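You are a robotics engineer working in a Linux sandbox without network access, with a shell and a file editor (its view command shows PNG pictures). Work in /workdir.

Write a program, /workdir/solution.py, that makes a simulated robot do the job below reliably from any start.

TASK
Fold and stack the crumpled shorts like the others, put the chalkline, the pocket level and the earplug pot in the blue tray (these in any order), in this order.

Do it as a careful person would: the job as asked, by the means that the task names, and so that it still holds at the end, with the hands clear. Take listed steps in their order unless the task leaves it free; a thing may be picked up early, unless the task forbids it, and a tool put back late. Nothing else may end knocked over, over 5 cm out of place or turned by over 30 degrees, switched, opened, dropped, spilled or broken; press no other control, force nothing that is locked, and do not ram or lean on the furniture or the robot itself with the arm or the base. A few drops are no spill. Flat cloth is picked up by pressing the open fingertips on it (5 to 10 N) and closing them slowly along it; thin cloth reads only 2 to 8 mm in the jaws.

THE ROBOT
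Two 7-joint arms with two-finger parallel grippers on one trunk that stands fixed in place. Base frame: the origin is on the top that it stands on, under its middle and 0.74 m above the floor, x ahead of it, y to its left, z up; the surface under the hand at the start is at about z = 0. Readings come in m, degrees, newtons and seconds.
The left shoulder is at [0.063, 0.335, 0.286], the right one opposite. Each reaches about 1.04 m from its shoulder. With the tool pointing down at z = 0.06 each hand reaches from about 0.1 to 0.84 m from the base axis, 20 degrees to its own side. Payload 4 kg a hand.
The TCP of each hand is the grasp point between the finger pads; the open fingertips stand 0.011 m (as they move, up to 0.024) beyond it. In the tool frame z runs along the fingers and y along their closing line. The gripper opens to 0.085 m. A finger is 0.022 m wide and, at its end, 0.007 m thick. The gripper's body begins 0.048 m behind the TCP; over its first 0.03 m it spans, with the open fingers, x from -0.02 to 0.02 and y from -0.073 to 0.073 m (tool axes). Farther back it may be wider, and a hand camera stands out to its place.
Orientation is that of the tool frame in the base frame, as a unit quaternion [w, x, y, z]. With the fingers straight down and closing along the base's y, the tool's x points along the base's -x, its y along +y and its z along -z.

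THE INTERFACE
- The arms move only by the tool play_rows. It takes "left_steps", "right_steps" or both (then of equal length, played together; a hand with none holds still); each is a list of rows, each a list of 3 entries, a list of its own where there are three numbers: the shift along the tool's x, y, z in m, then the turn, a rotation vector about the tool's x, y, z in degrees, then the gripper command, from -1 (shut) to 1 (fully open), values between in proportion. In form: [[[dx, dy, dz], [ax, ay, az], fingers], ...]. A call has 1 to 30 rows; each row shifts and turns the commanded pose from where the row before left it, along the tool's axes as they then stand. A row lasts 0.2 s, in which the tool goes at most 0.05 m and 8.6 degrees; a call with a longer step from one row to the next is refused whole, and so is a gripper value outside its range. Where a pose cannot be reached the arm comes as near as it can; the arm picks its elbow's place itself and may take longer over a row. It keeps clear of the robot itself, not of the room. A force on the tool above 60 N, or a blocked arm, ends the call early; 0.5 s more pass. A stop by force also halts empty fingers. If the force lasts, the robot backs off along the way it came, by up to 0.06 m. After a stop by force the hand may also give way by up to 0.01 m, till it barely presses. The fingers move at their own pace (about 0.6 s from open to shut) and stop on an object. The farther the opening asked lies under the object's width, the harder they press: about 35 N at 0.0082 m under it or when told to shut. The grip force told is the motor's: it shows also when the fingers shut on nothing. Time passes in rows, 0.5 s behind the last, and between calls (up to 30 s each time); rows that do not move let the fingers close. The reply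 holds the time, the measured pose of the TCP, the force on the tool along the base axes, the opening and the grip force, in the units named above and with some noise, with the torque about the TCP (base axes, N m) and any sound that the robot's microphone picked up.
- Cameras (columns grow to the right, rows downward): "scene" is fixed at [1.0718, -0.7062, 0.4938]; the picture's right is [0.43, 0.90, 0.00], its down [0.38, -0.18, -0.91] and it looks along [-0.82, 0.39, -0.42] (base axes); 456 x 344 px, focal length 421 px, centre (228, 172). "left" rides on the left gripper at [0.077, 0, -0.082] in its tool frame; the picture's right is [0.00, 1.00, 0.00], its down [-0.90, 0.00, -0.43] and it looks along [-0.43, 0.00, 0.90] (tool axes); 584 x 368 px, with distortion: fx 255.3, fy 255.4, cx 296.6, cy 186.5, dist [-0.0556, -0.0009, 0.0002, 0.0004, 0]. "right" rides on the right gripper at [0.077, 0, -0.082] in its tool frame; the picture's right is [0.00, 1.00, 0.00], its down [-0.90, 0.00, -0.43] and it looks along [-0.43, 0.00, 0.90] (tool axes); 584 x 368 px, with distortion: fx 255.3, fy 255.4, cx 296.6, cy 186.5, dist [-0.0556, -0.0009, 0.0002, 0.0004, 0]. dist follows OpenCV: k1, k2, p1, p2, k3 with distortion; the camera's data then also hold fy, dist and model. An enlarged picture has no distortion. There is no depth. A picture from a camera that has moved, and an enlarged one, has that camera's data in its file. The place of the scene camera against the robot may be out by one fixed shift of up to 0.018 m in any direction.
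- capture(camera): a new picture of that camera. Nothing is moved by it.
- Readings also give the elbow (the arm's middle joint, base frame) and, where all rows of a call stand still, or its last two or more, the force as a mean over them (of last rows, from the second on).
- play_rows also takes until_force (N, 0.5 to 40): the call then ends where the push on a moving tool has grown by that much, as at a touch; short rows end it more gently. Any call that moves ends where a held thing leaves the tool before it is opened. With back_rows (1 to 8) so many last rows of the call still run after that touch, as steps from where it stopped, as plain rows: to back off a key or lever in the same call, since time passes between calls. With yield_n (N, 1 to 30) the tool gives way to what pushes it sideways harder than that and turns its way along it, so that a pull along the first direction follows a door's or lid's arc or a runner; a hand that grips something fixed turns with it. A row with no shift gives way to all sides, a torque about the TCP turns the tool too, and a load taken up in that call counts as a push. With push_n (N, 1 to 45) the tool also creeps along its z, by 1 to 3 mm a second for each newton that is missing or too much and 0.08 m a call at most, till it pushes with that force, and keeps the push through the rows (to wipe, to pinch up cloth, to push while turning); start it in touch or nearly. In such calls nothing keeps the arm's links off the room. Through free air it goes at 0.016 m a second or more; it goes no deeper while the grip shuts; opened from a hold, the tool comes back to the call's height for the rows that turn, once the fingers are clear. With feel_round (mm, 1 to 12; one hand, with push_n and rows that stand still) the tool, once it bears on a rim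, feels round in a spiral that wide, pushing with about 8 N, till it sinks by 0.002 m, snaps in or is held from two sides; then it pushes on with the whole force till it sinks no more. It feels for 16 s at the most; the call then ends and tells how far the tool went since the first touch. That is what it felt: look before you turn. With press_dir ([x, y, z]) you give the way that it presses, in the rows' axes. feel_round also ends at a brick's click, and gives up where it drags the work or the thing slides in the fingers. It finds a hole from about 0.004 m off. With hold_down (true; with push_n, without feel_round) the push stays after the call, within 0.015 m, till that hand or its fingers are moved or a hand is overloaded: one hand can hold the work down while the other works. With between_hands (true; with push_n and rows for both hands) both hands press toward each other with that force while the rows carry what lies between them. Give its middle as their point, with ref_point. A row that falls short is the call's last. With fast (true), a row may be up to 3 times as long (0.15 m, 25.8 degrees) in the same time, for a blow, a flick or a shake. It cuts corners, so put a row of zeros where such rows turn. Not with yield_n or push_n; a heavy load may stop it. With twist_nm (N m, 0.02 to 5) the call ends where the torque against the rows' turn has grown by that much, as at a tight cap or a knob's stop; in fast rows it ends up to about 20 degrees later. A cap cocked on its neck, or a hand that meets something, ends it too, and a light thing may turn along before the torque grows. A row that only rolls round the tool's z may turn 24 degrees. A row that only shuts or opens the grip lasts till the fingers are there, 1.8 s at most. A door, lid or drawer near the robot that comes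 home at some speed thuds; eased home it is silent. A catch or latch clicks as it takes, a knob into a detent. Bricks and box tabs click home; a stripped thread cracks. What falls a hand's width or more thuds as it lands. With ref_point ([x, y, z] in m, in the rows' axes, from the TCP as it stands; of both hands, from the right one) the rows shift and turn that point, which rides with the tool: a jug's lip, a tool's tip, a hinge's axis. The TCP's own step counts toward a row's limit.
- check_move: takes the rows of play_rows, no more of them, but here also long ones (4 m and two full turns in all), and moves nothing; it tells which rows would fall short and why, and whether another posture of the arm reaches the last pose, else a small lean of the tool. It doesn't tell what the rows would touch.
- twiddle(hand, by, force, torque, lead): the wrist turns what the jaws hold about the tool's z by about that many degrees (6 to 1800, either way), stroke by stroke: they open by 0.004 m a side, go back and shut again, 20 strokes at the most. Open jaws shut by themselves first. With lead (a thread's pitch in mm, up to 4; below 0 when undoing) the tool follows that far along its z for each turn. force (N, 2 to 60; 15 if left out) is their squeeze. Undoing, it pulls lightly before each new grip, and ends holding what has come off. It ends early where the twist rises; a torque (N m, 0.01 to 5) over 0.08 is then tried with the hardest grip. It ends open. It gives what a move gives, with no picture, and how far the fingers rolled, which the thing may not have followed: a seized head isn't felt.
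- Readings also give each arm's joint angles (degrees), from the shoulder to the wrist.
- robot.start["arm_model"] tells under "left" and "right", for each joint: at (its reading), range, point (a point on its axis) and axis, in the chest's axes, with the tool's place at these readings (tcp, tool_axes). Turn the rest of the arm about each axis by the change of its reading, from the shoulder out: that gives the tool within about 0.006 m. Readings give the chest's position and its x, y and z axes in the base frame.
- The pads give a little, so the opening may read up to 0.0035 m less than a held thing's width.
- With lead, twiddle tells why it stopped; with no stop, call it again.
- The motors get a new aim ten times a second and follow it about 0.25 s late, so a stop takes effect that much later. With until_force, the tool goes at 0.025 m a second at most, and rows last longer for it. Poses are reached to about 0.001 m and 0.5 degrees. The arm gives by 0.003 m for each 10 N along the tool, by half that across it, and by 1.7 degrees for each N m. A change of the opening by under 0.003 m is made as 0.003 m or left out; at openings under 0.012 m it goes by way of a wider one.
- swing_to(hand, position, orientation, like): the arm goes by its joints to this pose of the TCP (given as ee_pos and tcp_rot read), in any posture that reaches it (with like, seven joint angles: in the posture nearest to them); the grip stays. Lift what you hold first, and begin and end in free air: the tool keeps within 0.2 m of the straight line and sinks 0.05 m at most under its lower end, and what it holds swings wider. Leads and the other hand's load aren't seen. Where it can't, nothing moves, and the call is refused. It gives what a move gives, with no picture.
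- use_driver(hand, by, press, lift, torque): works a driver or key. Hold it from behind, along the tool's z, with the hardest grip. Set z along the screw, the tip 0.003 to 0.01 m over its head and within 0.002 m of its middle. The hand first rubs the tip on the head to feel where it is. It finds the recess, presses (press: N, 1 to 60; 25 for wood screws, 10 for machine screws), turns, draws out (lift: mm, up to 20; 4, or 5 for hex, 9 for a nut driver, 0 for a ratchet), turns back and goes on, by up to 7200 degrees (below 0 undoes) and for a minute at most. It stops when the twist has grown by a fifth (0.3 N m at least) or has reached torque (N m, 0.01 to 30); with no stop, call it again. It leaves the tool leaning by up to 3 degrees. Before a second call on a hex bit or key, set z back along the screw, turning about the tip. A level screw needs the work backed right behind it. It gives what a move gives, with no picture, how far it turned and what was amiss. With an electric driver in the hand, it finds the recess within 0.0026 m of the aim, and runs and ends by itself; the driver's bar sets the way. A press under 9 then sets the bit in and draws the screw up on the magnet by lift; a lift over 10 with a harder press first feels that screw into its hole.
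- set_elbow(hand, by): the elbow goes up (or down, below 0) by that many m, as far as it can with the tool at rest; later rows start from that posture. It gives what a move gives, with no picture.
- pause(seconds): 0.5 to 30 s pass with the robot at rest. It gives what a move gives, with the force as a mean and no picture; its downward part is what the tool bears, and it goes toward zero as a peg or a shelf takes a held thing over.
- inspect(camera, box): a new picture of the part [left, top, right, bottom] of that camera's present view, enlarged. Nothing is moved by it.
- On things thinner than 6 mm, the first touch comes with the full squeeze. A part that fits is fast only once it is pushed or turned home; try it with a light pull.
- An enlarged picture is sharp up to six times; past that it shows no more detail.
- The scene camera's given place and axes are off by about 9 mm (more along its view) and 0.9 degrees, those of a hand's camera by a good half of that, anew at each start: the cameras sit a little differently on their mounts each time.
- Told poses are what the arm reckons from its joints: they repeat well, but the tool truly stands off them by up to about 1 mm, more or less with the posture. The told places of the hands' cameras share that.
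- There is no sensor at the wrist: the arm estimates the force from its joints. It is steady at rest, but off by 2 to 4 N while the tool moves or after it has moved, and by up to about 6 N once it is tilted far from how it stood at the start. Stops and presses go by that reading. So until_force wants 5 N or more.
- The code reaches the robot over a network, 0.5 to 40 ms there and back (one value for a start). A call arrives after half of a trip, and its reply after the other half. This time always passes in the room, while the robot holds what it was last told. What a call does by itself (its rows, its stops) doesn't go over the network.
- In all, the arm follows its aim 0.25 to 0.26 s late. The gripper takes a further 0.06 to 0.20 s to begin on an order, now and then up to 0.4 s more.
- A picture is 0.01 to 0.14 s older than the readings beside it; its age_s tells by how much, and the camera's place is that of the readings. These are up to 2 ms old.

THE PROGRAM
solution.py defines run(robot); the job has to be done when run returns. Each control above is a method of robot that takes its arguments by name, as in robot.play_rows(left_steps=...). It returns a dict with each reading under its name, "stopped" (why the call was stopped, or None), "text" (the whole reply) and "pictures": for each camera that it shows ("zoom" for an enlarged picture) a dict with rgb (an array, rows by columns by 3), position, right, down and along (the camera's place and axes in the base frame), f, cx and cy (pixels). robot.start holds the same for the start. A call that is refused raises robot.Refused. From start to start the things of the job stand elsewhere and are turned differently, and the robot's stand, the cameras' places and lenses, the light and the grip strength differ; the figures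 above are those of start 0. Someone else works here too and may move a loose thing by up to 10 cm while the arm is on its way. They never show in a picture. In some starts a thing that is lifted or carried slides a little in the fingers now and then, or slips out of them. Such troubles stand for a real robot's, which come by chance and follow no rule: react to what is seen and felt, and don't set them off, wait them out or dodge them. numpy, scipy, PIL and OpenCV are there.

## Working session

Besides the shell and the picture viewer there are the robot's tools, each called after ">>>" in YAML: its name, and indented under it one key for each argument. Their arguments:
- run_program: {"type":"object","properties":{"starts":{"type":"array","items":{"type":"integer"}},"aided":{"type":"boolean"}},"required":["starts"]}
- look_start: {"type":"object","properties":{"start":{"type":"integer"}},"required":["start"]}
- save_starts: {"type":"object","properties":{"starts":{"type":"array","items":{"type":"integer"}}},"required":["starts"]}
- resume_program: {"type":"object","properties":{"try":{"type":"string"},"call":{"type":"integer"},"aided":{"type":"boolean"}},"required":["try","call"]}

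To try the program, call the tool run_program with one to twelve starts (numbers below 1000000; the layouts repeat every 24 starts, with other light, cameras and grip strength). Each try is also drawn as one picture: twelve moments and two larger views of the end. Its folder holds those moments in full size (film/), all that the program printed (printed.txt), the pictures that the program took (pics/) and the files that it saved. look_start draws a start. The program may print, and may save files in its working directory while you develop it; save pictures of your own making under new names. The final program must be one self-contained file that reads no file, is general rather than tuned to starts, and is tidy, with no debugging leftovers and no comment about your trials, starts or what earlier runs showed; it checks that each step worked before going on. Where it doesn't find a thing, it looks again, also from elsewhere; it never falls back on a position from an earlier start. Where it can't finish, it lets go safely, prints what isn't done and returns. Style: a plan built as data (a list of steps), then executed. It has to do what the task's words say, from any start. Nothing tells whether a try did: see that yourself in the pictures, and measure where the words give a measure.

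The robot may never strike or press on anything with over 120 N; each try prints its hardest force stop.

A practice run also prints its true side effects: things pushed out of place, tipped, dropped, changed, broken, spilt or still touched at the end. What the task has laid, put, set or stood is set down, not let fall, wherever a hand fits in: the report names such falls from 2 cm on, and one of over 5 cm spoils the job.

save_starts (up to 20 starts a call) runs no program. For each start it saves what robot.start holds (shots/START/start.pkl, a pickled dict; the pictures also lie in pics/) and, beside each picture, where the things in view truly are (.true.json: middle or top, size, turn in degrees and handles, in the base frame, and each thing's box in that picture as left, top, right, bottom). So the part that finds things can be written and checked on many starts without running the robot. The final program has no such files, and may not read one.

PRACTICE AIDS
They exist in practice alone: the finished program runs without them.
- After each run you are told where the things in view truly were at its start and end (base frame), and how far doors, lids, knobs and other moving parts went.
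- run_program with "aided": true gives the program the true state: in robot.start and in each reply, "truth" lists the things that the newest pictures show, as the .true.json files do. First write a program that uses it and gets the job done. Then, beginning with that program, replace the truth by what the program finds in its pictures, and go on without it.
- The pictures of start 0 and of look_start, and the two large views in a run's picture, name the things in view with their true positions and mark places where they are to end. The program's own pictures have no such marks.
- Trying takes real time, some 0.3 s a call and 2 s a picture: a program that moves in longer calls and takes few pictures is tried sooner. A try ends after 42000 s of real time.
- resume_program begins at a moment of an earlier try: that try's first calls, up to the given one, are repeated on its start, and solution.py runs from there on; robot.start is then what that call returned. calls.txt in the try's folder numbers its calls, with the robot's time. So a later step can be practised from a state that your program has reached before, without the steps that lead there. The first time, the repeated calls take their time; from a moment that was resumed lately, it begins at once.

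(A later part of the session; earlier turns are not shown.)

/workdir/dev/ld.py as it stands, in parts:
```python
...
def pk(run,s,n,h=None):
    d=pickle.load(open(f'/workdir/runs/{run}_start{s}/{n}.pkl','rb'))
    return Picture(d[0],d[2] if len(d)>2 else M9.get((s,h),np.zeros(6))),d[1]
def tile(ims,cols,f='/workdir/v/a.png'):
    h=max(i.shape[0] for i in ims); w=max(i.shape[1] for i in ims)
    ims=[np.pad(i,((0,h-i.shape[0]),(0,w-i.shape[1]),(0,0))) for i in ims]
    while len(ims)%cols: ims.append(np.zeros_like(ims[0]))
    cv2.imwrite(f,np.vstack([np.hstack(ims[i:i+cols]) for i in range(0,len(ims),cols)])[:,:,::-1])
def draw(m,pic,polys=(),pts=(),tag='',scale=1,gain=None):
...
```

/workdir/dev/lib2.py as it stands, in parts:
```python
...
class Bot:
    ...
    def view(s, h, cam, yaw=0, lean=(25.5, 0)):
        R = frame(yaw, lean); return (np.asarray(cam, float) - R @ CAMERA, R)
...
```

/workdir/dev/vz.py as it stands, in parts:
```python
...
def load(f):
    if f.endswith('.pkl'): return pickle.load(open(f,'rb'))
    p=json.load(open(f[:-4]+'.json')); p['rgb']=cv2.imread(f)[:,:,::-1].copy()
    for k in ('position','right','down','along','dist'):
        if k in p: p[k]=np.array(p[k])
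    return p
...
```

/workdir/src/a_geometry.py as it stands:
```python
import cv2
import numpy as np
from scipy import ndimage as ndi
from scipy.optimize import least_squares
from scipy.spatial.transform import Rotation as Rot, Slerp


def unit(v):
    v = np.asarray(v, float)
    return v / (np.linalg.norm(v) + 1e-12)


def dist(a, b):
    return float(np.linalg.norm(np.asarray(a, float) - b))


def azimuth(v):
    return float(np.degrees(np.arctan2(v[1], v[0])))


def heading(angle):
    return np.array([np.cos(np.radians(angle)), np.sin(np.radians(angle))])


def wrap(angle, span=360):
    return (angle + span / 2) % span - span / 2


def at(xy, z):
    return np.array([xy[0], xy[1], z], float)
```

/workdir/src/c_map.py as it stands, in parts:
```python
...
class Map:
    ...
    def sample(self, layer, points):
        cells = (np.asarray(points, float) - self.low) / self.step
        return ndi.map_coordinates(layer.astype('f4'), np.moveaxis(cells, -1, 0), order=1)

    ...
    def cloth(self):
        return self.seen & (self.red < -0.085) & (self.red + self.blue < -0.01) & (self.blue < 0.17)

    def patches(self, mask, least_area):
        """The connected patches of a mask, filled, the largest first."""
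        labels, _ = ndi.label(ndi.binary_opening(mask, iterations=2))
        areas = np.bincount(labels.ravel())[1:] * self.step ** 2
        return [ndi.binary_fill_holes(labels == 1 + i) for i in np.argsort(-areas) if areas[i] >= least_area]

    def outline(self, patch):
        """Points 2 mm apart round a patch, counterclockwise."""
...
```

```bash
cd /workdir; cat dev/ld.py; echo ------; cat dev/e6.py; echo ------; cat dev/mock.py; echo -----; cat dev/show.py; echo ----; cat dev/raw.py; ls runs/008_start2 runs/009_start9; cat runs/008_start2/log.txt
```

```text
import pickle,glob,sys,os
exec(''.join(open(f).read() for f in sorted(glob.glob('/workdir/src/*.py'))))
np.set_printoptions(precision=3,suppress=True,linewidth=200)
M9=pickle.load(open('/workdir/dev/mounts009.pkl','rb'))
def pk(run,s,n,h=None):
    d=pickle.load(open(f'/workdir/runs/{run}_start{s}/{n}.pkl','rb'))
    return Picture(d[0],d[2] if len(d)>2 else M9.get((s,h),np.zeros(6))),d[1]
def tile(ims,cols,f='/workdir/v/a.png'):
    h=max(i.shape[0] for i in ims); w=max(i.shape[1] for i in ims)
    ims=[np.pad(i,((0,h-i.shape[0]),(0,w-i.shape[1]),(0,0))) for i in ims]
    while len(ims)%cols: ims.append(np.zeros_like(ims[0]))
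    cv2.imwrite(f,np.vstack([np.hstack(ims[i:i+cols]) for i in range(0,len(ims),cols)])[:,:,::-1])
def draw(m,pic,polys=(),pts=(),tag='',scale=1,gain=None):
    col,row=(a.astype('f4') for a in pic.pixels(np.dstack([m.xy,np.full(m.seen.shape,m.z)])))
    im=cv2.remap(pic.rgb,col,row,cv2.INTER_LINEAR); im=np.clip(255*(im/np.percentile(im,97))**0.7,0,255).astype('u1'); im[~m.seen]//=2
    im=cv2.resize(im[::-1,::-1],None,fx=scale,fy=scale); H,W=m.seen.shape
    px=lambda q:np.round((np.array([W-.5,H-.5])-((np.asarray(q)[...,:2]-m.low)/m.step)[...,::-1])*scale).astype('i4')
    for i,q in enumerate(polys): cv2.polylines(im,[px(q)],True,[(255,0,0),(0,0,255),(255,255,0),(255,0,255)][i%4],1)
    for q,t in pts: c=tuple(int(x) for x in px(q)); cv2.circle(im,c,2,(255,0,255),-1); cv2.putText(im,str(t),(c[0]+3,c[1]-2),0,0.4,(0,0,200),1)
    cv2.putText(im,tag,(3,14),0,0.5,(255,0,255),1); return im
------
def looking(target, dist, yaw, tilt=(0,0)):
    T=Rot.from_rotvec([tilt[1],-tilt[0],0],degrees=True).as_matrix(); R=T@frame(yaw,25.5*heading(yaw))
    return (np.asarray(target,float)+dist*T[:,2]-R@CAMERA, R)
VIEWS=[(0.66,0,(8,0)),(0.45,70,(5,0)),(0.6,0,(20,0)),(0.45,-70,(5,0)),(0.36,0,(-18,0))]
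AIM={'left':[0.5,0.17,0],'right':[0.5,-0.52,0]}
def run(robot):
  try:
    b = Bot(robot); P = pile_of(b.truth); T=b.truth
    for i,v in enumerate(VIEWS):
        W={h:looking(AIM[h],*v) for h in HANDS}
        if i==0:
            for h in HANDS: b.home(h,*W[h])
        else: b.move(**W,settle=1)
        for h in HANDS: b.pic(h,f'c{i}{h}')
        if i==0: T=T+b.truth
    m=np.array([x for x in T if 'own_corners' in x][0]['centre']); m[2]=0
    b.move(right=looking(m,0.5,0,(5,0)),left=looking([P[0],P[1],0],0.45,0,(3,0)),settle=1); b.pic('right','heap'); b.pic('right','heapz',box=[176,100,416,252]); b.pic('left','pile'); b.pic('left','pilez',box=[90,55,502,315])
    b.move(right=looking(m+[-0.03,0,0],0.42,0,(16,0)),left=looking([P[0]-0.29,P[1]-0.06,0],0.45,0,(-8,0)),settle=1); b.pic('right','heap2'); b.pic('right','heap2z',box=[176,100,416,252]); b.pic('left','board')
    for x in b.truth:
        if x['name'] in ('chalkline','pocket level','earplug pot'):
            c=np.array(x['centre']); h='left' if np.linalg.norm((c-SHOULDER['left'])[:2])>0.27 else 'right'; o=azimuth(c-SHOULDER[h]); g=[k for k in HANDS if k!=h][0]
            b.home(g,*pose(g,[0.5,0.5 if g=='left' else -0.55,0.3],0))
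            b.home(h,*looking(c,0.3,o)); b.pic(h,x['name'][-3:]+'1')
            b.move(**{h:pose(h,c+[0,0,0.09],o)},settle=1); b.pic(h,x['name'][-3:]+'2'); b.move(**{h:pose(h,c+[0.05,0,0.25],o)})
  except Exception as e:
    import traceback; log(traceback.format_exc())
------
"""kinematic stand-in, to catch exceptions: python dev/mock.py START pic.pkl"""
import sys, os, pickle, numpy as np
from scipy.spatial.transform import Rotation as Rot
s=int(sys.argv[1]); sys.path.insert(0,'/workdir'); os.makedirs(f'/tmp/m_start{s}',exist_ok=True)
pic,truth=pickle.load(open(sys.argv[2],'rb')); st=pickle.load(open(f'/workdir/shots/{s}/start.pkl','rb'))
import json,glob
st['truth']=json.load(open(glob.glob(f'/workdir/shots/{s}/pics/*scene.true.json')[0]))['things']+json.load(open(glob.glob(f'/workdir/shots/{s}/pics/*left.true.json')[0]))['things']+json.load(open(glob.glob(f'/workdir/shots/{s}/pics/*right.true.json')[0]))['things']
os.chdir(f'/tmp/m_start{s}'); open('log.txt','w')
class M:
    class Refused(Exception): pass
    def __init__(m): m.start=st; m.s={k:v for k,v in st.items() if k not in('truth','pictures')}; m.s['stopped']=None
    def play_rows(m,**kw):
        for h in ('left','right'):
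            rows=kw.get(h+'_steps')
            if not rows: continue
            assert len(rows)<=30; p=np.array(m.s[h+'_ee_pos'],float); q=m.s[h+'_tcp_rot']; R=Rot.from_quat([*q[1:],q[0]]); f=3 if kw.get('fast') else 1
            for d,a,g in rows:
                assert np.linalg.norm(d)<=0.05*f and np.linalg.norm(a)<=8.6*f and -1<=g<=1,(d,a,g); p=p+R.apply(d); R=R*Rot.from_rotvec(a,degrees=True)
            q=R.as_quat(); m.s[h+'_ee_pos']=p.tolist(); m.s[h+'_tcp_rot']=[q[3],*q[:3]]; n=len(rows); m.s[h+'_width']=max(0.004,(g+1)*.0425)
        m.s['time']+=0.2*n+0.5; return dict(m.s)
    def swing_to(m,hand,position,orientation,like=None): m.s[hand+'_ee_pos']=position; m.s[hand+'_tcp_rot']=orientation; return dict(m.s)
    def capture(m,camera): return dict(m.s,pictures={camera:pic},truth=truth)
    def inspect(m,camera,box): return dict(m.s,pictures={'zoom':pic},truth=truth)
import solution; solution.run(M()); print(''.join(l[:110].rstrip()+'\n' for l in open('log.txt') if l.startswith(('unre','pinch un','short','s6'))))
-----
import sys,os; sys.path.insert(0,'/workdir/dev')
from vz import *
# show.py RUN names starts cols res
run,names,starts,cols,res=sys.argv[1],sys.argv[2].split(','),sys.argv[3].split(','),int(sys.argv[4]),float(sys.argv[5])
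ims=[]
for s in starts:
    d=f'runs/{run}_start{s}'
    for n in names:
        if not os.path.exists(f'{d}/{n}.pkl'): ims.append(np.zeros((10,10,3),'u1')); continue
        try: c=centre(d,n)
        except Exception: c=load(f'{d}/{n}.pkl')[0]['position']
        ims.append(mosaic(d,[n],0.17,0.79,c[1]-0.36,c[1]+0.36,res,tag=f'{s} {n}'))
save('v/a.png',ims,cols)
----
import sys; sys.path.insert(0,'/workdir/dev')
from vz import *
run,names,starts,cols,w=sys.argv[1],sys.argv[2].split(','),sys.argv[3].split(','),int(sys.argv[4]),int(sys.argv[5])
ims=[]
for s in starts:
    for n in names:
        try: im=load(f'runs/{run}_start{s}/{n}.pkl')[0]['rgb']
        except Exception: im=np.zeros((368,584,3),'u1')
        im=cv2.resize(im,(w,int(w*im.shape[0]/im.shape[1])),interpolation=cv2.INTER_AREA); cv2.putText(im,f'{s} {n}',(3,14),0,0.5,(255,0,255),1); ims.append(im)
save('v/a.png',ims,cols)
runs/008_start2:
calls.txt
film
film.png
heap.pkl
log.txt
pics
printed.txt
s1.pkl
s3.pkl
s4.pkl
s5.pkl
solution.py

runs/009_start9:
board.pkl
c0left.pkl
c0right.pkl
c1left.pkl
c1right.pkl
c2left.pkl
c2right.pkl
c3left.pkl
c3right.pkl
c4left.pkl
c4right.pkl
calls.txt
film
film.png
heap.pkl
heap2.pkl
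heap2z.pkl
heapz.pkl
ine1.pkl
ine2.pkl
log.txt
pics
pile.pkl
pilez.pkl
pot1.pkl
pot2.pkl
printed.txt
solution.py
vel1.pkl
vel2.pkl
home left [36.0, -4.9, 35.8, 101.7, 3.1, 82.1, 44.1] 5.7
home right [-2.3, -4.4, 33.8, 104.0, -6.7, 67.5, 38.1] 11.7
shut right t 15.1 dt 7.4 dz 0.0062 lean 0 [-0.3, 0.2, 7.0] 0.0029 14.6
short right 0.007 [0.485 0.055 0.031] [0.489 0.054 0.036]
held  31.7 [(0.0851, 0.0, [3.4, 1.7, -0.4]), (0.0029, 14.1, [0.9, -3.0, 3.9])]
s1 37.4 [[[0.507, -0.304, 0.001], [0.371, -0.514, 0.001], [0.653, -0.242, 0.028], [0.508, 0.057, 0.013]], [0.598, -0.1, 0.002], 0.053, 0.5]
grips [0.478 0.072] -90.97996362963104 [ 0.648 -0.242] 165.6779085506856
shut left t 42.9 dt 3.8 dz 0.0046 lean 0 [3.6, -0.6, 6.8] 0.004 33.6
shut right t 42.9 dt 3.8 dz 0.0046 lean 0 [-2.5, 0.5, 6.9] 0.0029 33.7
STOP stopped in row 7 (left hand): the force on the tool changed 
span 0.340 True
held taut 51.7 [(0.0036, 34.1, [2.4, -2.3, 0.1]), (0.0029, 33.6, [0.0, 1.4, -1.0])]
hang2 51.7 [[[0.681, -0.079, 0.1], [0.631, -0.435, 0.066], [0.63, -0.349, 0.518], [0.633, -0.036, 0.54]], [0.682, -0.202, 0.474], 0.546, 0.14]
held down 57.0 [(0.0036, 34.2, [3.6, -2.7, 1.9]), (0.0029, 33.2, [3.8, 3.8, 6.1])]
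laid 57.0 [[[0.665, 0.055, 0.008], [0.627, -0.476, 0.007], [0.189, -0.338, 0.013], [0.247, -0.045, 0.03]], [0.206, -0.194, 0.011], 0.043, 0.86]
held BA 65.5 [(0.0355, 0.0, [0.3, 0.7, 0.0]), (0.0029, 33.8, [-0.7, -2.1, 2.1])]
s3 71.0 [[[0.665, 0.055, 0.008], [0.4, -0.432, 0.007], [0.25, -0.012, 0.028], [0.213, -0.024, 0.016]], [0.216, -0.147, 0.028], 0.05, 0.63]
HG [ 0.382 -0.428] 75.6301023541666 [0.646 0.062] -124.98449365950584
shut right t 77.3 dt 8.5 dz 0.0036 lean 0 [0.4, 1.0, 6.8] 0.0032 9.4
short right 0.009 [0.639 0.051 0.033] [0.639 0.052 0.042]
held HG 89.7 [(0.0851, 0.0, [0.4, 1.6, 0.7]), (0.0029, 7.7, [-0.5, -1.0, 1.5])]
s4 96.8 [[[0.673, 0.081, 0.01], [0.657, 0.039, 0.013], [0.253, -0.014, 0.029], [0.213, -0.026, 0.016]], [0.218, -0.153, 0.026], 0.039, 0.49]
shut left t 103.2 dt 3.5 dz 0.0066 lean 0 [0.5, -0.9, 6.9] 0.0076 24.1
shut right t 103.2 dt 3.5 dz 0.0066 lean 0 [0.3, 0.0, 7.3] 0.0029 33.8
STOP stopped in row 7 (right hand): the force on the tool changed
span 0.455 True
held taut 111.5 [(0.004, 34.3, [6.9, -2.7, -2.1]), (0.0029, 33.6, [-3.4, -1.7, -2.1])]
hang3 111.5 [[[0.741, -0.093, 0.31], [0.721, -0.116, 0.311], [0.289, -0.147, 0.285], [0.252, -0.166, 0.264]], [0.253, -0.204, 0.127], 0.329, 0.15]
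held laid3 116.1 [(0.004, 33.7, [5.5, -2.0, 0.5]), (0.0029, 33.8, [-3.2, -1.5, 2.0])]
left hand  row 2 (row 2: the arm would meet the other arm; short by 0.004 m and 0.0 degrees) [18.3, 26.5, -34.9, 134.7, 12.2, 6.9, -71.3] [59.7, 74.4, 54.7, 33.5, -23.4, 71.4, -26.7]
short left 0.037 [0.258 0.022 0.097] [0.257 0.029 0.133]
short right 0.032 [0.674 0.114 0.099] [0.666 0.118 0.129]
left hand  row 1 (row 1: the arm would meet the other arm; short by 0.021 m and 3.0 degrees) [14.9, 25.9, -37.5, 134.5, 12.6, 8.9, -69.5] [49.7, 60.7, 6.4, 46.6, 26.0, 66.2, -45.1]
short left 0.413 [0.259 0.029 0.102] [0.35  0.344 0.354]
short right 0.612 [0.65  0.091 0.131] [ 0.323 -0.206  0.554]
s5 122.0 [[[0.727, 0.101, 0.002], [0.712, 0.086, 0.016], [0.276, 0.027, 0.024], [0.248, 0.01, 0.014]], [0.25, -0.14, 0.025], 0.03, 0.48]
```

```bash
cd /workdir; python3 - <<'E'
import pickle,json
s=pickle.load(open('shots/0/start.pkl','rb'))
print(s.keys())
print(s['arm_model']['right'])
print(s['arm_model']['left'])
print(s['text'][:1500])
print(json.dumps(json.load(open('shots/0/pics/000_scene.true.json')))[:3000] if False else '')
E
ls shots/0 shots/0/pics
```

```text
dict_keys(['stopped', 'text', 'time', 'left_ee_pos', 'left_tcp_rot', 'left_ft_force', 'left_wrist_torque', 'left_width', 'left_grip_force', 'left_joint angles', 'left_elbow', 'right_ee_pos', 'right_tcp_rot', 'right_ft_force', 'right_wrist_torque', 'right_width', 'right_grip_force', 'right_joint angles', 'right_elbow', 'chest position', 'chest axes', 'pictures', 'arm_model'])
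{'at': [-11.85, 30.79, 32.77, 76.4, -16.48, 77.47, -135.57], 'range': [[-175.0, 175.0], [-126.0, 126.0], [-175.0, 175.0], [2.0, 145.0], [-175.0, 175.0], [-117.0, 117.0], [-175.0, 175.0]], 'point': [[0.06, -0.33, -0.1283], [0.0589, -0.3353, 0.0], [0.163, -0.3636, 0.1808], [0.2724, -0.3811, 0.3597], [0.4216, -0.519, 0.3129], [0.4956, -0.5913, 0.2899], [0.4958, -0.5912, 0.1225]], 'axis': [[0.0, 0.0, 1.0], [0.2054, 0.9787, 0.0], [-0.501, 0.1051, -0.859], [0.6277, 0.7275, -0.277], [-0.6969, 0.6837, 0.2164], [0.7003, 0.7138, -0.0001], [-0.0004, 0.0005, 1.0]], 'slides': [False, False, False, False, False, False, False], 'tcp': [0.4958, -0.5913, -0.0196], 'tool_axes': [[-1.0, 0.0003, -0.0004], [0.0003, 1.0, -0.0005], [0.0004, -0.0005, -1.0]]}
{'at': [31.0, 30.32, -17.27, 55.17, 8.61, 95.55, 134.92], 'range': [[-175.0, 175.0], [-126.0, 126.0], [-175.0, 175.0], [2.0, 145.0], [-175.0, 175.0], [-117.0, 117.0], [-175.0, 175.0]], 'point': [[0.06, 0.33, -0.1283], [0.0628, 0.3346, 0.0], [0.1571, 0.2854, 0.1816], [0.2436, 0.2263, 0.3642], [0.3853, 0.0748, 0.3854], [0.4595, -0.0001, 0.3957], [0.4593, -0.0004, 0.2283]], 'axis': [[0.0, 0.0, -1.0], [0.5151, 0.8572, 0.0], [0.4327, -0.26, 0.8632], [0.7115, 0.6865, -0.1499], [0.7016, -0.706, 0.0972], [0.7094, 0.7048, -0.0009], [-0.0003, -0.0009, -1.0]], 'slides': [False, False, False, False, False, False, False], 'tcp': [0.4593, -0.0005, 0.0862], 'tool_axes': [[-1.0, 0.0018, 0.0003], [0.0018, 1.0, -0.0009], [-0.0003, -0.0009, -1.0]]}
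time: 0.0
left_ee_pos: [0.4593, -0.0004, 0.3721]
left_tcp_rot: [0.0, 0.001, 1.0, -0.001]
left_ft_force: [0.0, 0.0, 0.0]
left_wrist_torque: [0.0, 0.0, 0.0]
left_width: 0.0853
left_grip_force: 0.0
left_joint angles: [31.0, 30.3, -17.3, 55.2, 8.6, 95.6, 134.9]
left_elbow: [0.2439, 0.226, 0.65]
right_ee_pos: [0.4959, -0.5912, 0.2661]
right_tcp_rot: [0.0, 0.0, 1.0, 0.0]
right_ft_force: [0.0, 0.0, 0.0]
right_wrist_torque: [0.0, 0.0, 0.0]
right_width: 0.0853
right_grip_force: 0.1
right_joint angles: [-11.9, 30.8, 32.8, 76.4, -16.5, 77.5, -135.6]
right_elbow: [0.272, -0.3808, 0.6461]
chest position: [0.0002, -0.0002, 0.2858]
chest axes: [[1.0, 0.0, 0.0], [0.0, 1.0, 0.0], [0.0, 0.0, 1.0]]

shots/0:
pics
start.pkl

shots/0/pics:
000_left.json
000_left.png
000_left.true.json
000_right.json
000_right.png
000_right.true.json
000_scene.json
000_scene.png
000_scene.true.json
```

```bash
cd /workdir; python3 dev/show.py 008 s1,s2,s3,s4 15,12,3 4 0.002
```

```text
(no output)
```

View /workdir/v/a.png

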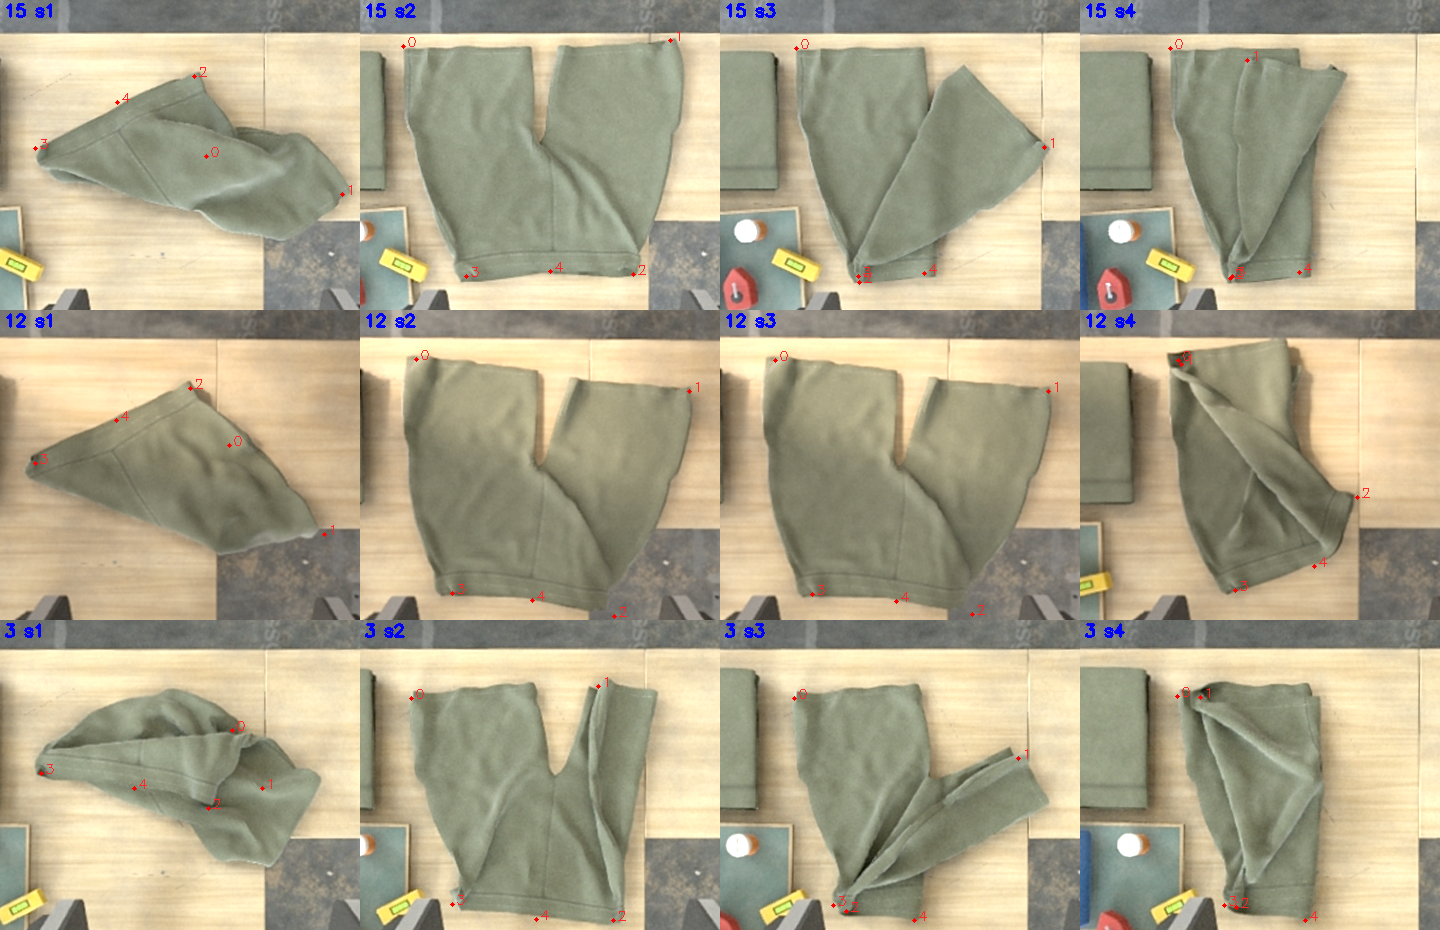

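```bash
cd /workdir; python3 dev/show.py 008 s1,s3,s4,s5 2,14,17 4 0.002; cat runs/008_start15/log.txt | cut -c1-170 | sed -n 10,26p
```

```text
STOP stopped in row 7 (left hand): the force on the tool changed 
span 0.342 True
held taut 59.4 [(0.0032, 29.5, [1.6, -0.1, -3.4]), (0.0029, 29.8, [2.5, 1.3, -0.8])]
hang2 59.4 [[[0.649, 0.03, 0.073], [0.586, -0.41, 0.063], [0.624, -0.348, 0.53], [0.624, -0.025, 0.527]], [0.674, -0.199, 0.481], 0.54, 0.13]
held down 65.6 [(0.0032, 29.6, [1.2, -1.1, -1.1]), (0.0029, 29.8, [0.4, 3.1, 1.4])]
laid 65.6 [[[0.698, 0.097, 0.005], [0.71, -0.435, 0.015], [0.259, -0.35, 0.025], [0.25, -0.029, 0.022]], [0.249, -0.194, 0.011], 0.044, 0.91]
s2 74.7 [[[0.698, 0.097, 0.005], [0.71, -0.436, 0.015], [0.242, -0.362, 0.011], [0.238, -0.028, 0.007]], [0.248, -0.197, 0.006], 0.024, 0.92]
shut right t 79.4 dt 3.9 dz 0.0036 lean 16 [0.8, 1.4, 6.9] 0.0072 20.3
held BA 86.1 [(0.0852, 0.2, [0.8, 1.6, -1.2]), (0.0075, 21.7, [0.3, -1.9, 4.6])]
s3 91.7 [[[0.695, 0.097, 0.005], [0.496, -0.399, 0.015], [0.227, -0.029, 0.025], [0.238, -0.027, 0.005]], [0.244, -0.159, 0.021], 0.034, 0.66]
HG [ 0.496 -0.406] 103.9486355153772 [0.688 0.092] -137.04280838999023
shut right t 96.7 dt 7.5 dz 0.0036 lean 0 [2.4, 0.5, 6.3] 0.0036 8.3
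right hand row 10 (row 10: joint 1 at its end (1 is at the shoulder); short by 0.012 m and 1.0 degrees) [40.7, -5.4, 39.7, 101.8, 3.4, 82.1, 43.2] [175.4, -70.6, 95.4, 63
short right 0.205 [ 0.616 -0.081  0.151] [0.677 0.082 0.042]
held HG 107.5 [(0.0852, 0.1, [0.9, 1.9, -1.1]), (0.0036, 8.2, [-0.2, -0.2, 1.3])]
right hand row 1 (row 1: joint 1 at its end (1 is at the shoulder); short by 0.022 m and 0.0 degrees) [40.7, -5.4, 39.7, 101.8, 3.4, 82.1, 43.2] [175.5, -69.6, 95.2, 62.0
short right 0.089 [ 0.617 -0.082  0.163] [ 0.616 -0.081  0.251]
```

View /workdir/v/a.png

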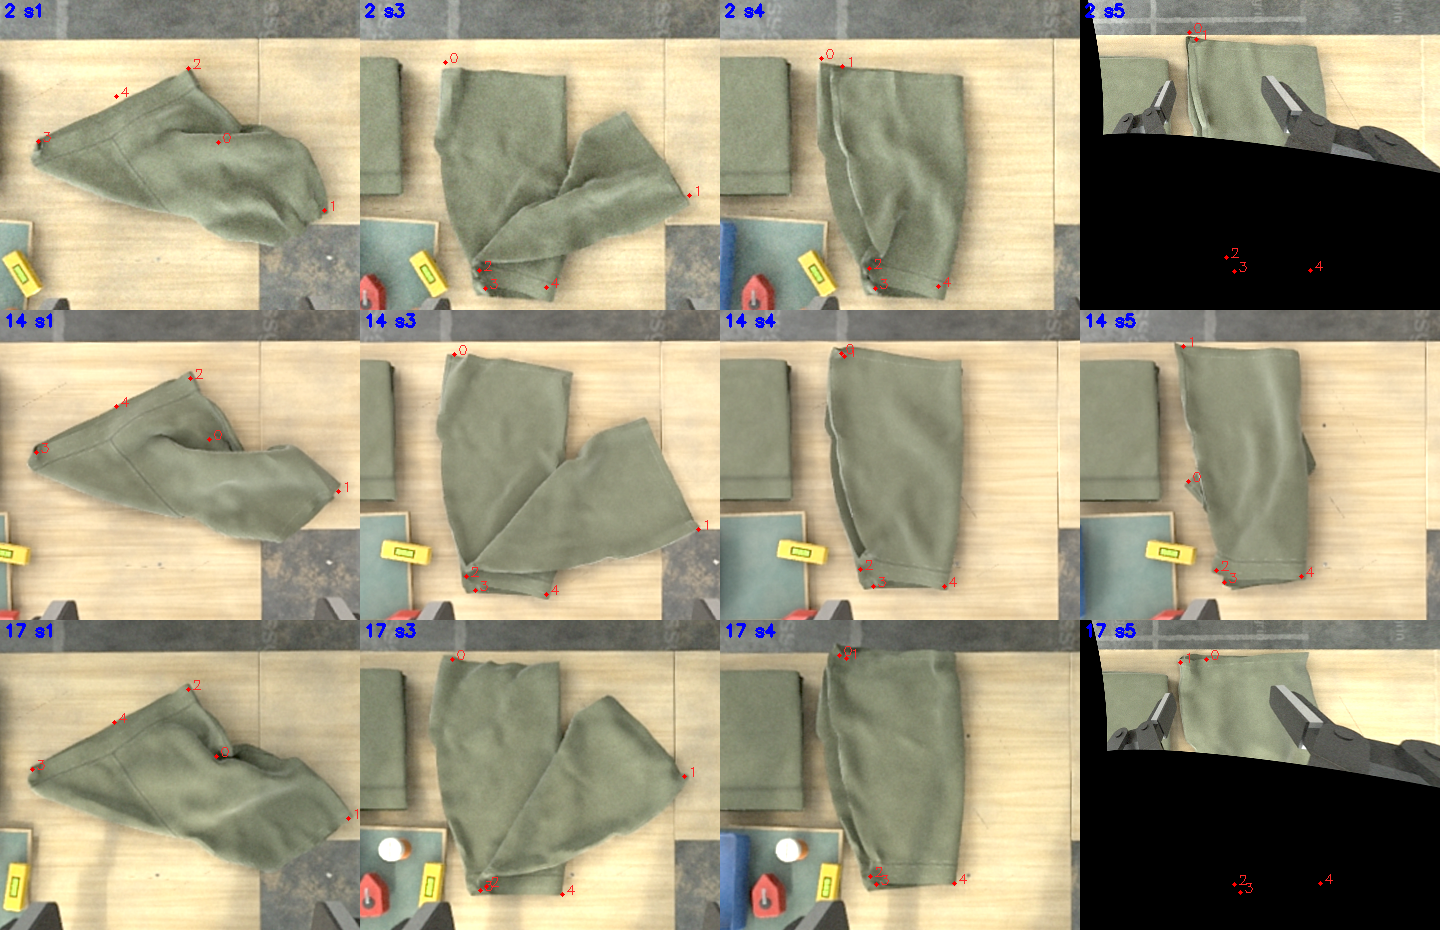

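```bash
cd /workdir; cat > /tmp/a.py <<'E'
exec(open('/workdir/dev/ld.py').read())
ims=[]
for s in (9,13,14):
    p,t=pk('009',s,'pilez','left'); P=[x for x in t if x['name'].startswith('folded')][-1]['centre']
    m=Map(p,0.03,[P[0]-0.2,P[1]-0.22],[P[0]+0.2,P[1]+0.22],0.001); ims.append(draw(m,p,tag=str(s)))
for s in (9,13,14):
    p,t=pk('009',s,'heapz','right'); x=[x for x in t if 'own_corners' in x][0]; P=x['centre']
    m=Map(p,0.01,[P[0]-0.2,P[1]-0.22],[P[0]+0.2,P[1]+0.22],0.001); ims.append(draw(m,p,pts=[(c,i) for i,c in enumerate(x['own_corners'])],tag=str(s)))
print(x)
print([x for x in pk('009',14,'pile','left')[1] if x['name'].startswith('folded')])
tile(ims,3)
E
python3 /tmp/a.py
```

```text
{'name': 'green work shorts', 'centre': [0.558, -0.558, 0.033], 'corners': [[0.472, -0.456, 0.01], [0.48, -0.658, 0.001], [0.68, -0.58, 0.001], [0.623, -0.439, 0.007]], 'top_z': 0.123, 'own_corners': [[0.603, -0.586, 0.001], [0.643, -0.475, 0.001], [0.548, -0.421, 0.003], [0.466, -0.549, 0.003]], 'lies_open': 0.18, 'neck': [0.572, -0.48, 0.001]}
[{'name': 'folded green shorts', 'centre': [0.544, 0.294, 0.024], 'size': [0.317, 0.278, 0.016], 'yaw': 91.0, 'tilt': 0, 'foot_top_z': [0.016, 0.032]}, {'name': 'folded green shorts', 'centre': [0.563, 0.308, 0.008], 'size': [0.317, 0.278, 0.016], 'yaw': 89.0, 'tilt': 0, 'foot_top_z': [-0.003, 0.018]}]
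```

View /workdir/v/a.png

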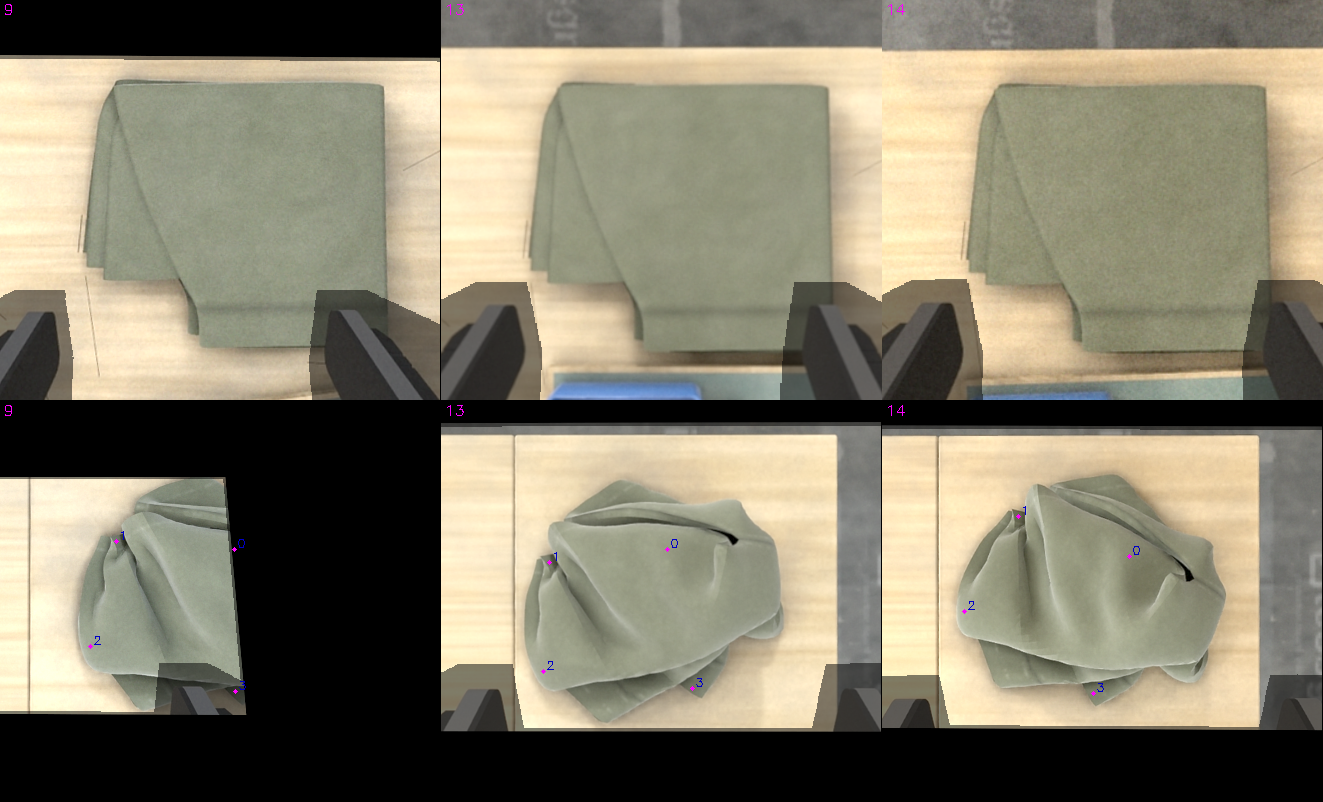

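```bash
cd /workdir; cat > src/d_cloth.py <<'E'


# ---------------------------------------------------------------- the shorts in a picture

class Corner:
    """A convex corner of an outline: its tip, its angle and the direction into the cloth."""

    def __init__(self, outline, index, arm):
        self.index, self.tip = index, outline[index]
        back, ahead = (unit(outline[(index + way * arm) % len(outline)] - outline[(index + way * 2) % len(outline)])
                       for way in (-1, 1))
        self.angle = (azimuth(back) - azimuth(ahead)) % 360
        self.inward = heading(azimuth(ahead) + self.angle / 2)


class Shape:
    """The shorts as one picture shows them."""

    def __init__(self, view, patch):
        self.view, self.patch, self.outline = view, patch, view.outline(patch)
        self.area = patch.sum() * view.step ** 2
        self.middle = view.xy[patch].mean(0)
        self.band = self.band_line()

    def corners(self, arm=12, widest=135):
        back, ahead = (np.roll(self.outline, way * arm, 0) - self.outline for way in (1, -1))
        angle = np.degrees(np.arctan2(back[:, 1], back[:, 0]) - np.arctan2(ahead[:, 1], ahead[:, 0])) % 360
        sharpest = (angle == ndi.minimum_filter1d(angle, 2 * arm + 1, mode='wrap')) & (angle < widest)
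        return [Corner(self.outline, i, arm) for i in np.flatnonzero(sharpest)]

    def corner_near(self, point, within, arm=12):
        near = [c for c in self.corners(arm) if dist(c.tip, point) < within]
        return min(near, key=lambda c: dist(c.tip, point) + c.angle * 4e-4, default=None)

    def band_line(self):
        """For each outline point: how plainly the waistband's dark seam runs alongside."""
        edge = ndi.gaussian_filter1d(self.outline, 4, axis=0, mode='wrap')
        along = np.roll(edge, -6, 0) - np.roll(edge, 6, 0)
        inward = along[:, ::-1] * [-1, 1] / np.linalg.norm(along, axis=1, keepdims=True)
        depths = np.arange(BAND - 0.016, BAND + 0.012, 0.001)
        light = self.view.sample(self.view.light, edge[:, None] + inward[:, None] * depths[:, None])
        light = ndi.uniform_filter1d(light, 13, axis=0, mode='wrap')
        return (np.minimum(light[:, :-8], light[:, 8:]) - light[:, 4:-4]).max(1)

    def band_between(self, first, second):
        """The seam's plainness along the outline, counterclockwise from one corner to another."""
        count = (second.index - first.index) % len(self.outline)
        return float(np.median(np.roll(self.band, -first.index)[12:max(count - 12, 13)]))
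E
cat > src/a0_head.py <<'E'
E
rm src/a0_head.py
cat >> src/a_geometry.py <<'E'


BAND = 0.04
E
cat > /tmp/a.py <<'E'
exec(open('/workdir/dev/ld.py').read())
ims=[]
for s in (1,2,3,4,5,6,7,10,12,14,15,17):
    p,t=pk('008',s,'s1'); x=[x for x in t if 'own_corners' in x][0]; c=x['centre']; k=np.array(x['own_corners'])[:,:2]
    m=Map(p,0.008,[0.25,k[3][1]-0.68],[0.74,k[3][1]+0.05]); S=Shape(m,m.patches(m.cloth(),0.02)[0]); C=S.corners()
    im=draw(m,p,polys=[],pts=[(c.tip,int(c.angle)) for c in C],tag=str(s))
    H,W=m.seen.shape
    for q,b in zip(S.outline,S.band):
        u=np.round(np.array([W-.5,H-.5])-((q-m.low)/m.step)[::-1]).astype(int); cv2.circle(im,(int(u[0]),int(u[1])),1,(255,0,0) if b>0.03 else (255,200,0) if b>0.015 else (0,0,255),-1)
    ims.append(im)
    print(s,[(round(dist(a.tip,b.tip),3),round(S.band_between(a,b),3)) for a in C for b in C if a is not b and 0.28<dist(a.tip,b.tip)<0.42 and ((b.index-a.index)%len(S.outline))*0.002<1.15*dist(a.tip,b.tip)])
tile(ims,4)
E
python3 /tmp/a.py
```

```text
1 []
2 [(0.356, 0.053)]
3 []
4 []
5 []
6 []
7 []
10 [(0.407, 0.018)]
12 [(0.385, 0.007), (0.364, 0.076)]
14 [(0.367, -0.005), (0.365, 0.079)]
15 [(0.381, 0.007), (0.353, 0.075)]
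17 [(0.417, 0.044), (0.367, 0.078)]
```

View /workdir/v/a.png

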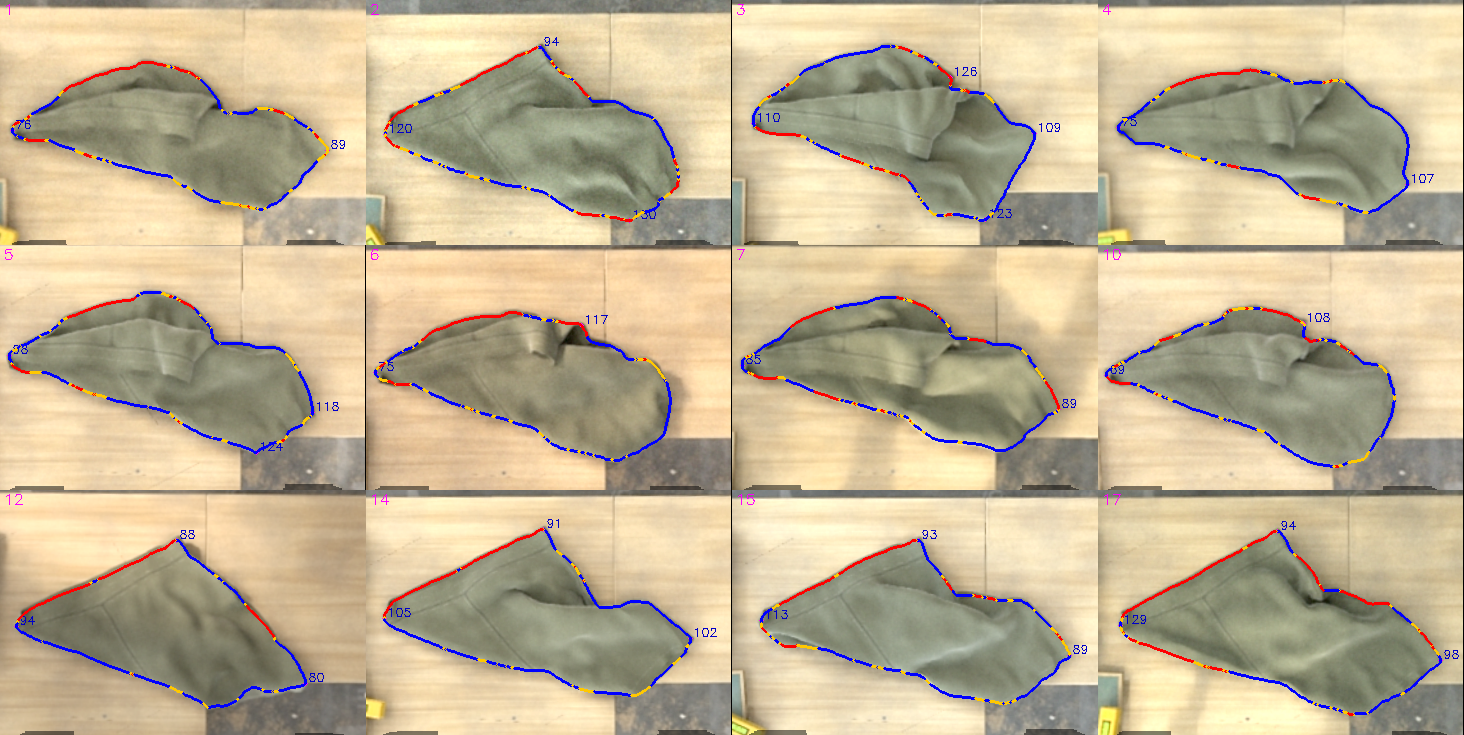

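```bash
cd /workdir; cat > /tmp/a.py <<'E'
exec(open('/workdir/dev/ld.py').read())
ims=[]
for s in (13,14,16,19,22,23):
  CC=[]
  for n in ('heapz','heap2z'):
    p,t=pk('009',s,n,'right'); x=[x for x in t if 'own_corners' in x][0]; c=np.array(x['centre'][:2]); k=np.array(x['own_corners'])[:,:2]
    m=Map(p,0.004,c-0.18,c+0.18,0.001); S=Shape(m,m.patches(m.cloth(),0.02)[0]); C=S.corners(10); CC.append(C)
    if n=='heapz': im=draw(m,p,polys=[S.outline],pts=[(c.tip,int(c.angle)) for c in C],tag=str(s)); print(s,p.eye,end='')
    else: ims.append(im); ims.append(draw(m,p,polys=[S.outline],pts=[(c.tip,int(c.angle)) for c in C],tag=str(s))); print(p.eye)
  print([(int(a.angle),round(min(dist(a.tip,b.tip) for b in CC[1]),3),round(dist(a.tip,k[3]),3)) for a in CC[0]])
tile(ims,4)
E
python3 /tmp/a.py
```

```text
13 [ 0.515 -0.537  0.508][ 0.411 -0.539  0.413]
[(95, 0.004, 0.012), (106, 0.014, 0.111), (108, 0.024, 0.193), (100, 0.017, 0.216), (128, 0.055, 0.201), (123, 0.003, 0.147), (112, 0.002, 0.096)]
14 [ 0.515 -0.557  0.499][ 0.414 -0.558  0.405]
[(115, 0.008, 0.098), (23, 0.006, 0.121), (111, 0.022, 0.191), (89, 0.017, 0.216), (123, 0.002, 0.148), (113, 0.001, 0.095), (91, 0.003, 0.012)]
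16 [ 0.451 -0.501  0.492][ 0.35  -0.501  0.398]
[(95, 0.002, 0.013), (121, 0.045, 0.044), (117, 0.013, 0.109), (107, 0.021, 0.192), (95, 0.018, 0.217), (123, 0.002, 0.148), (114, 0.003, 0.094)]
19 [ 0.459 -0.574  0.5  ][ 0.359 -0.574  0.405]
[(94, 0.003, 0.014), (52, 0.05, 0.055), (116, 0.006, 0.093), (120, 0.016, 0.115), (116, 0.023, 0.191), (149, 0.028, 0.215), (80, 0.016, 0.219), (115, 0.001, 0.202), (122, 0.002, 0.151), (107, 0.002, 0.098)]Traceback (most recent call last):
  File "/tmp/a.py", line 7, in <module>
    m=Map(p,0.004,c-0.18,c+0.18,0.001); S=Shape(m,m.patches(m.cloth(),0.02)[0]); C=S.corners(10); CC.append(C)
                                                  ~~~~~~~~~~~~~~~~~~~~~~~~~^^^
IndexError: list index out of range
```

View /workdir/v/a.png

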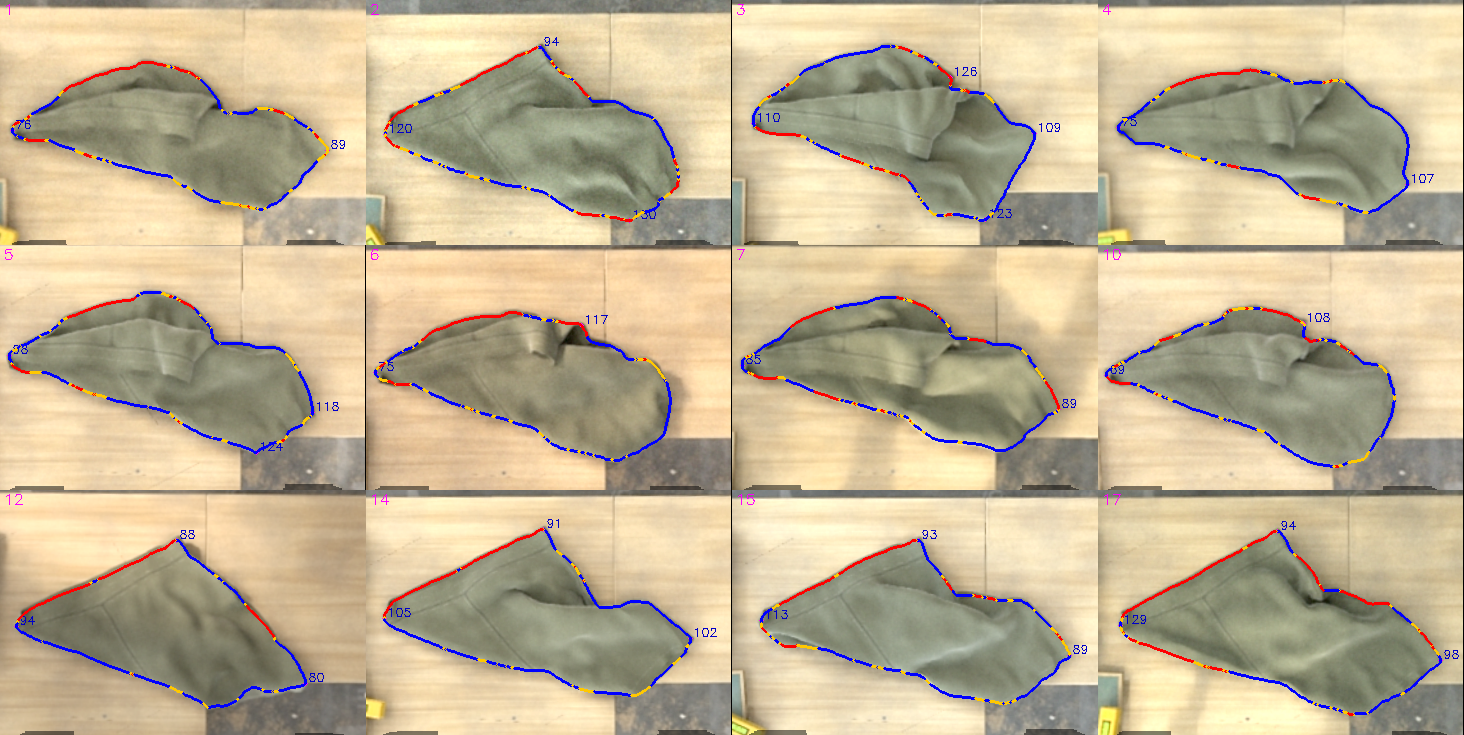

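```bash
cd /workdir; cat > /tmp/a.py <<'E'
exec(open('/workdir/dev/ld.py').read())
ims=[]
for s in (9,13,14,16,19,22):
    p,t=pk('009',s,'board','left'); 
    tr=[x for x in t if 'tray' in x['name']]
    if not tr: continue
    c=np.array(tr[0]['centre'][:2])
    m=Map(p,0.025,[0.05,c[1]-0.33],[0.45,c[1]+0.17],0.001); ims.append(draw(m,p,tag=str(s)))
tile(ims,3)
import json
for s in range(24):
    T={}
    for f in glob.glob(f'/workdir/shots/{s}/pics/*.true.json'):
        for x in json.load(open(f))['things']: T[x['name']]=x
    print(s,' '.join('%s %s %s/%s'%(k[:4],np.round(T[k]['centre'],2 if 0 else 3).tolist(),T[k].get('yaw'),T[k].get('tilt')) for k in ('chalkline','pocket level','earplug pot','blue tray') if k in T).replace(', ',',').replace('0.','.'))
print(T.keys())
E
python3 /tmp/a.py
```

```text
Traceback (most recent call last):
  File "/tmp/a.py", line 7, in <module>
    c=np.array(tr[0]['centre'][:2])
               ~~~~~^^^^^^^^^^
KeyError: 'centre'
```

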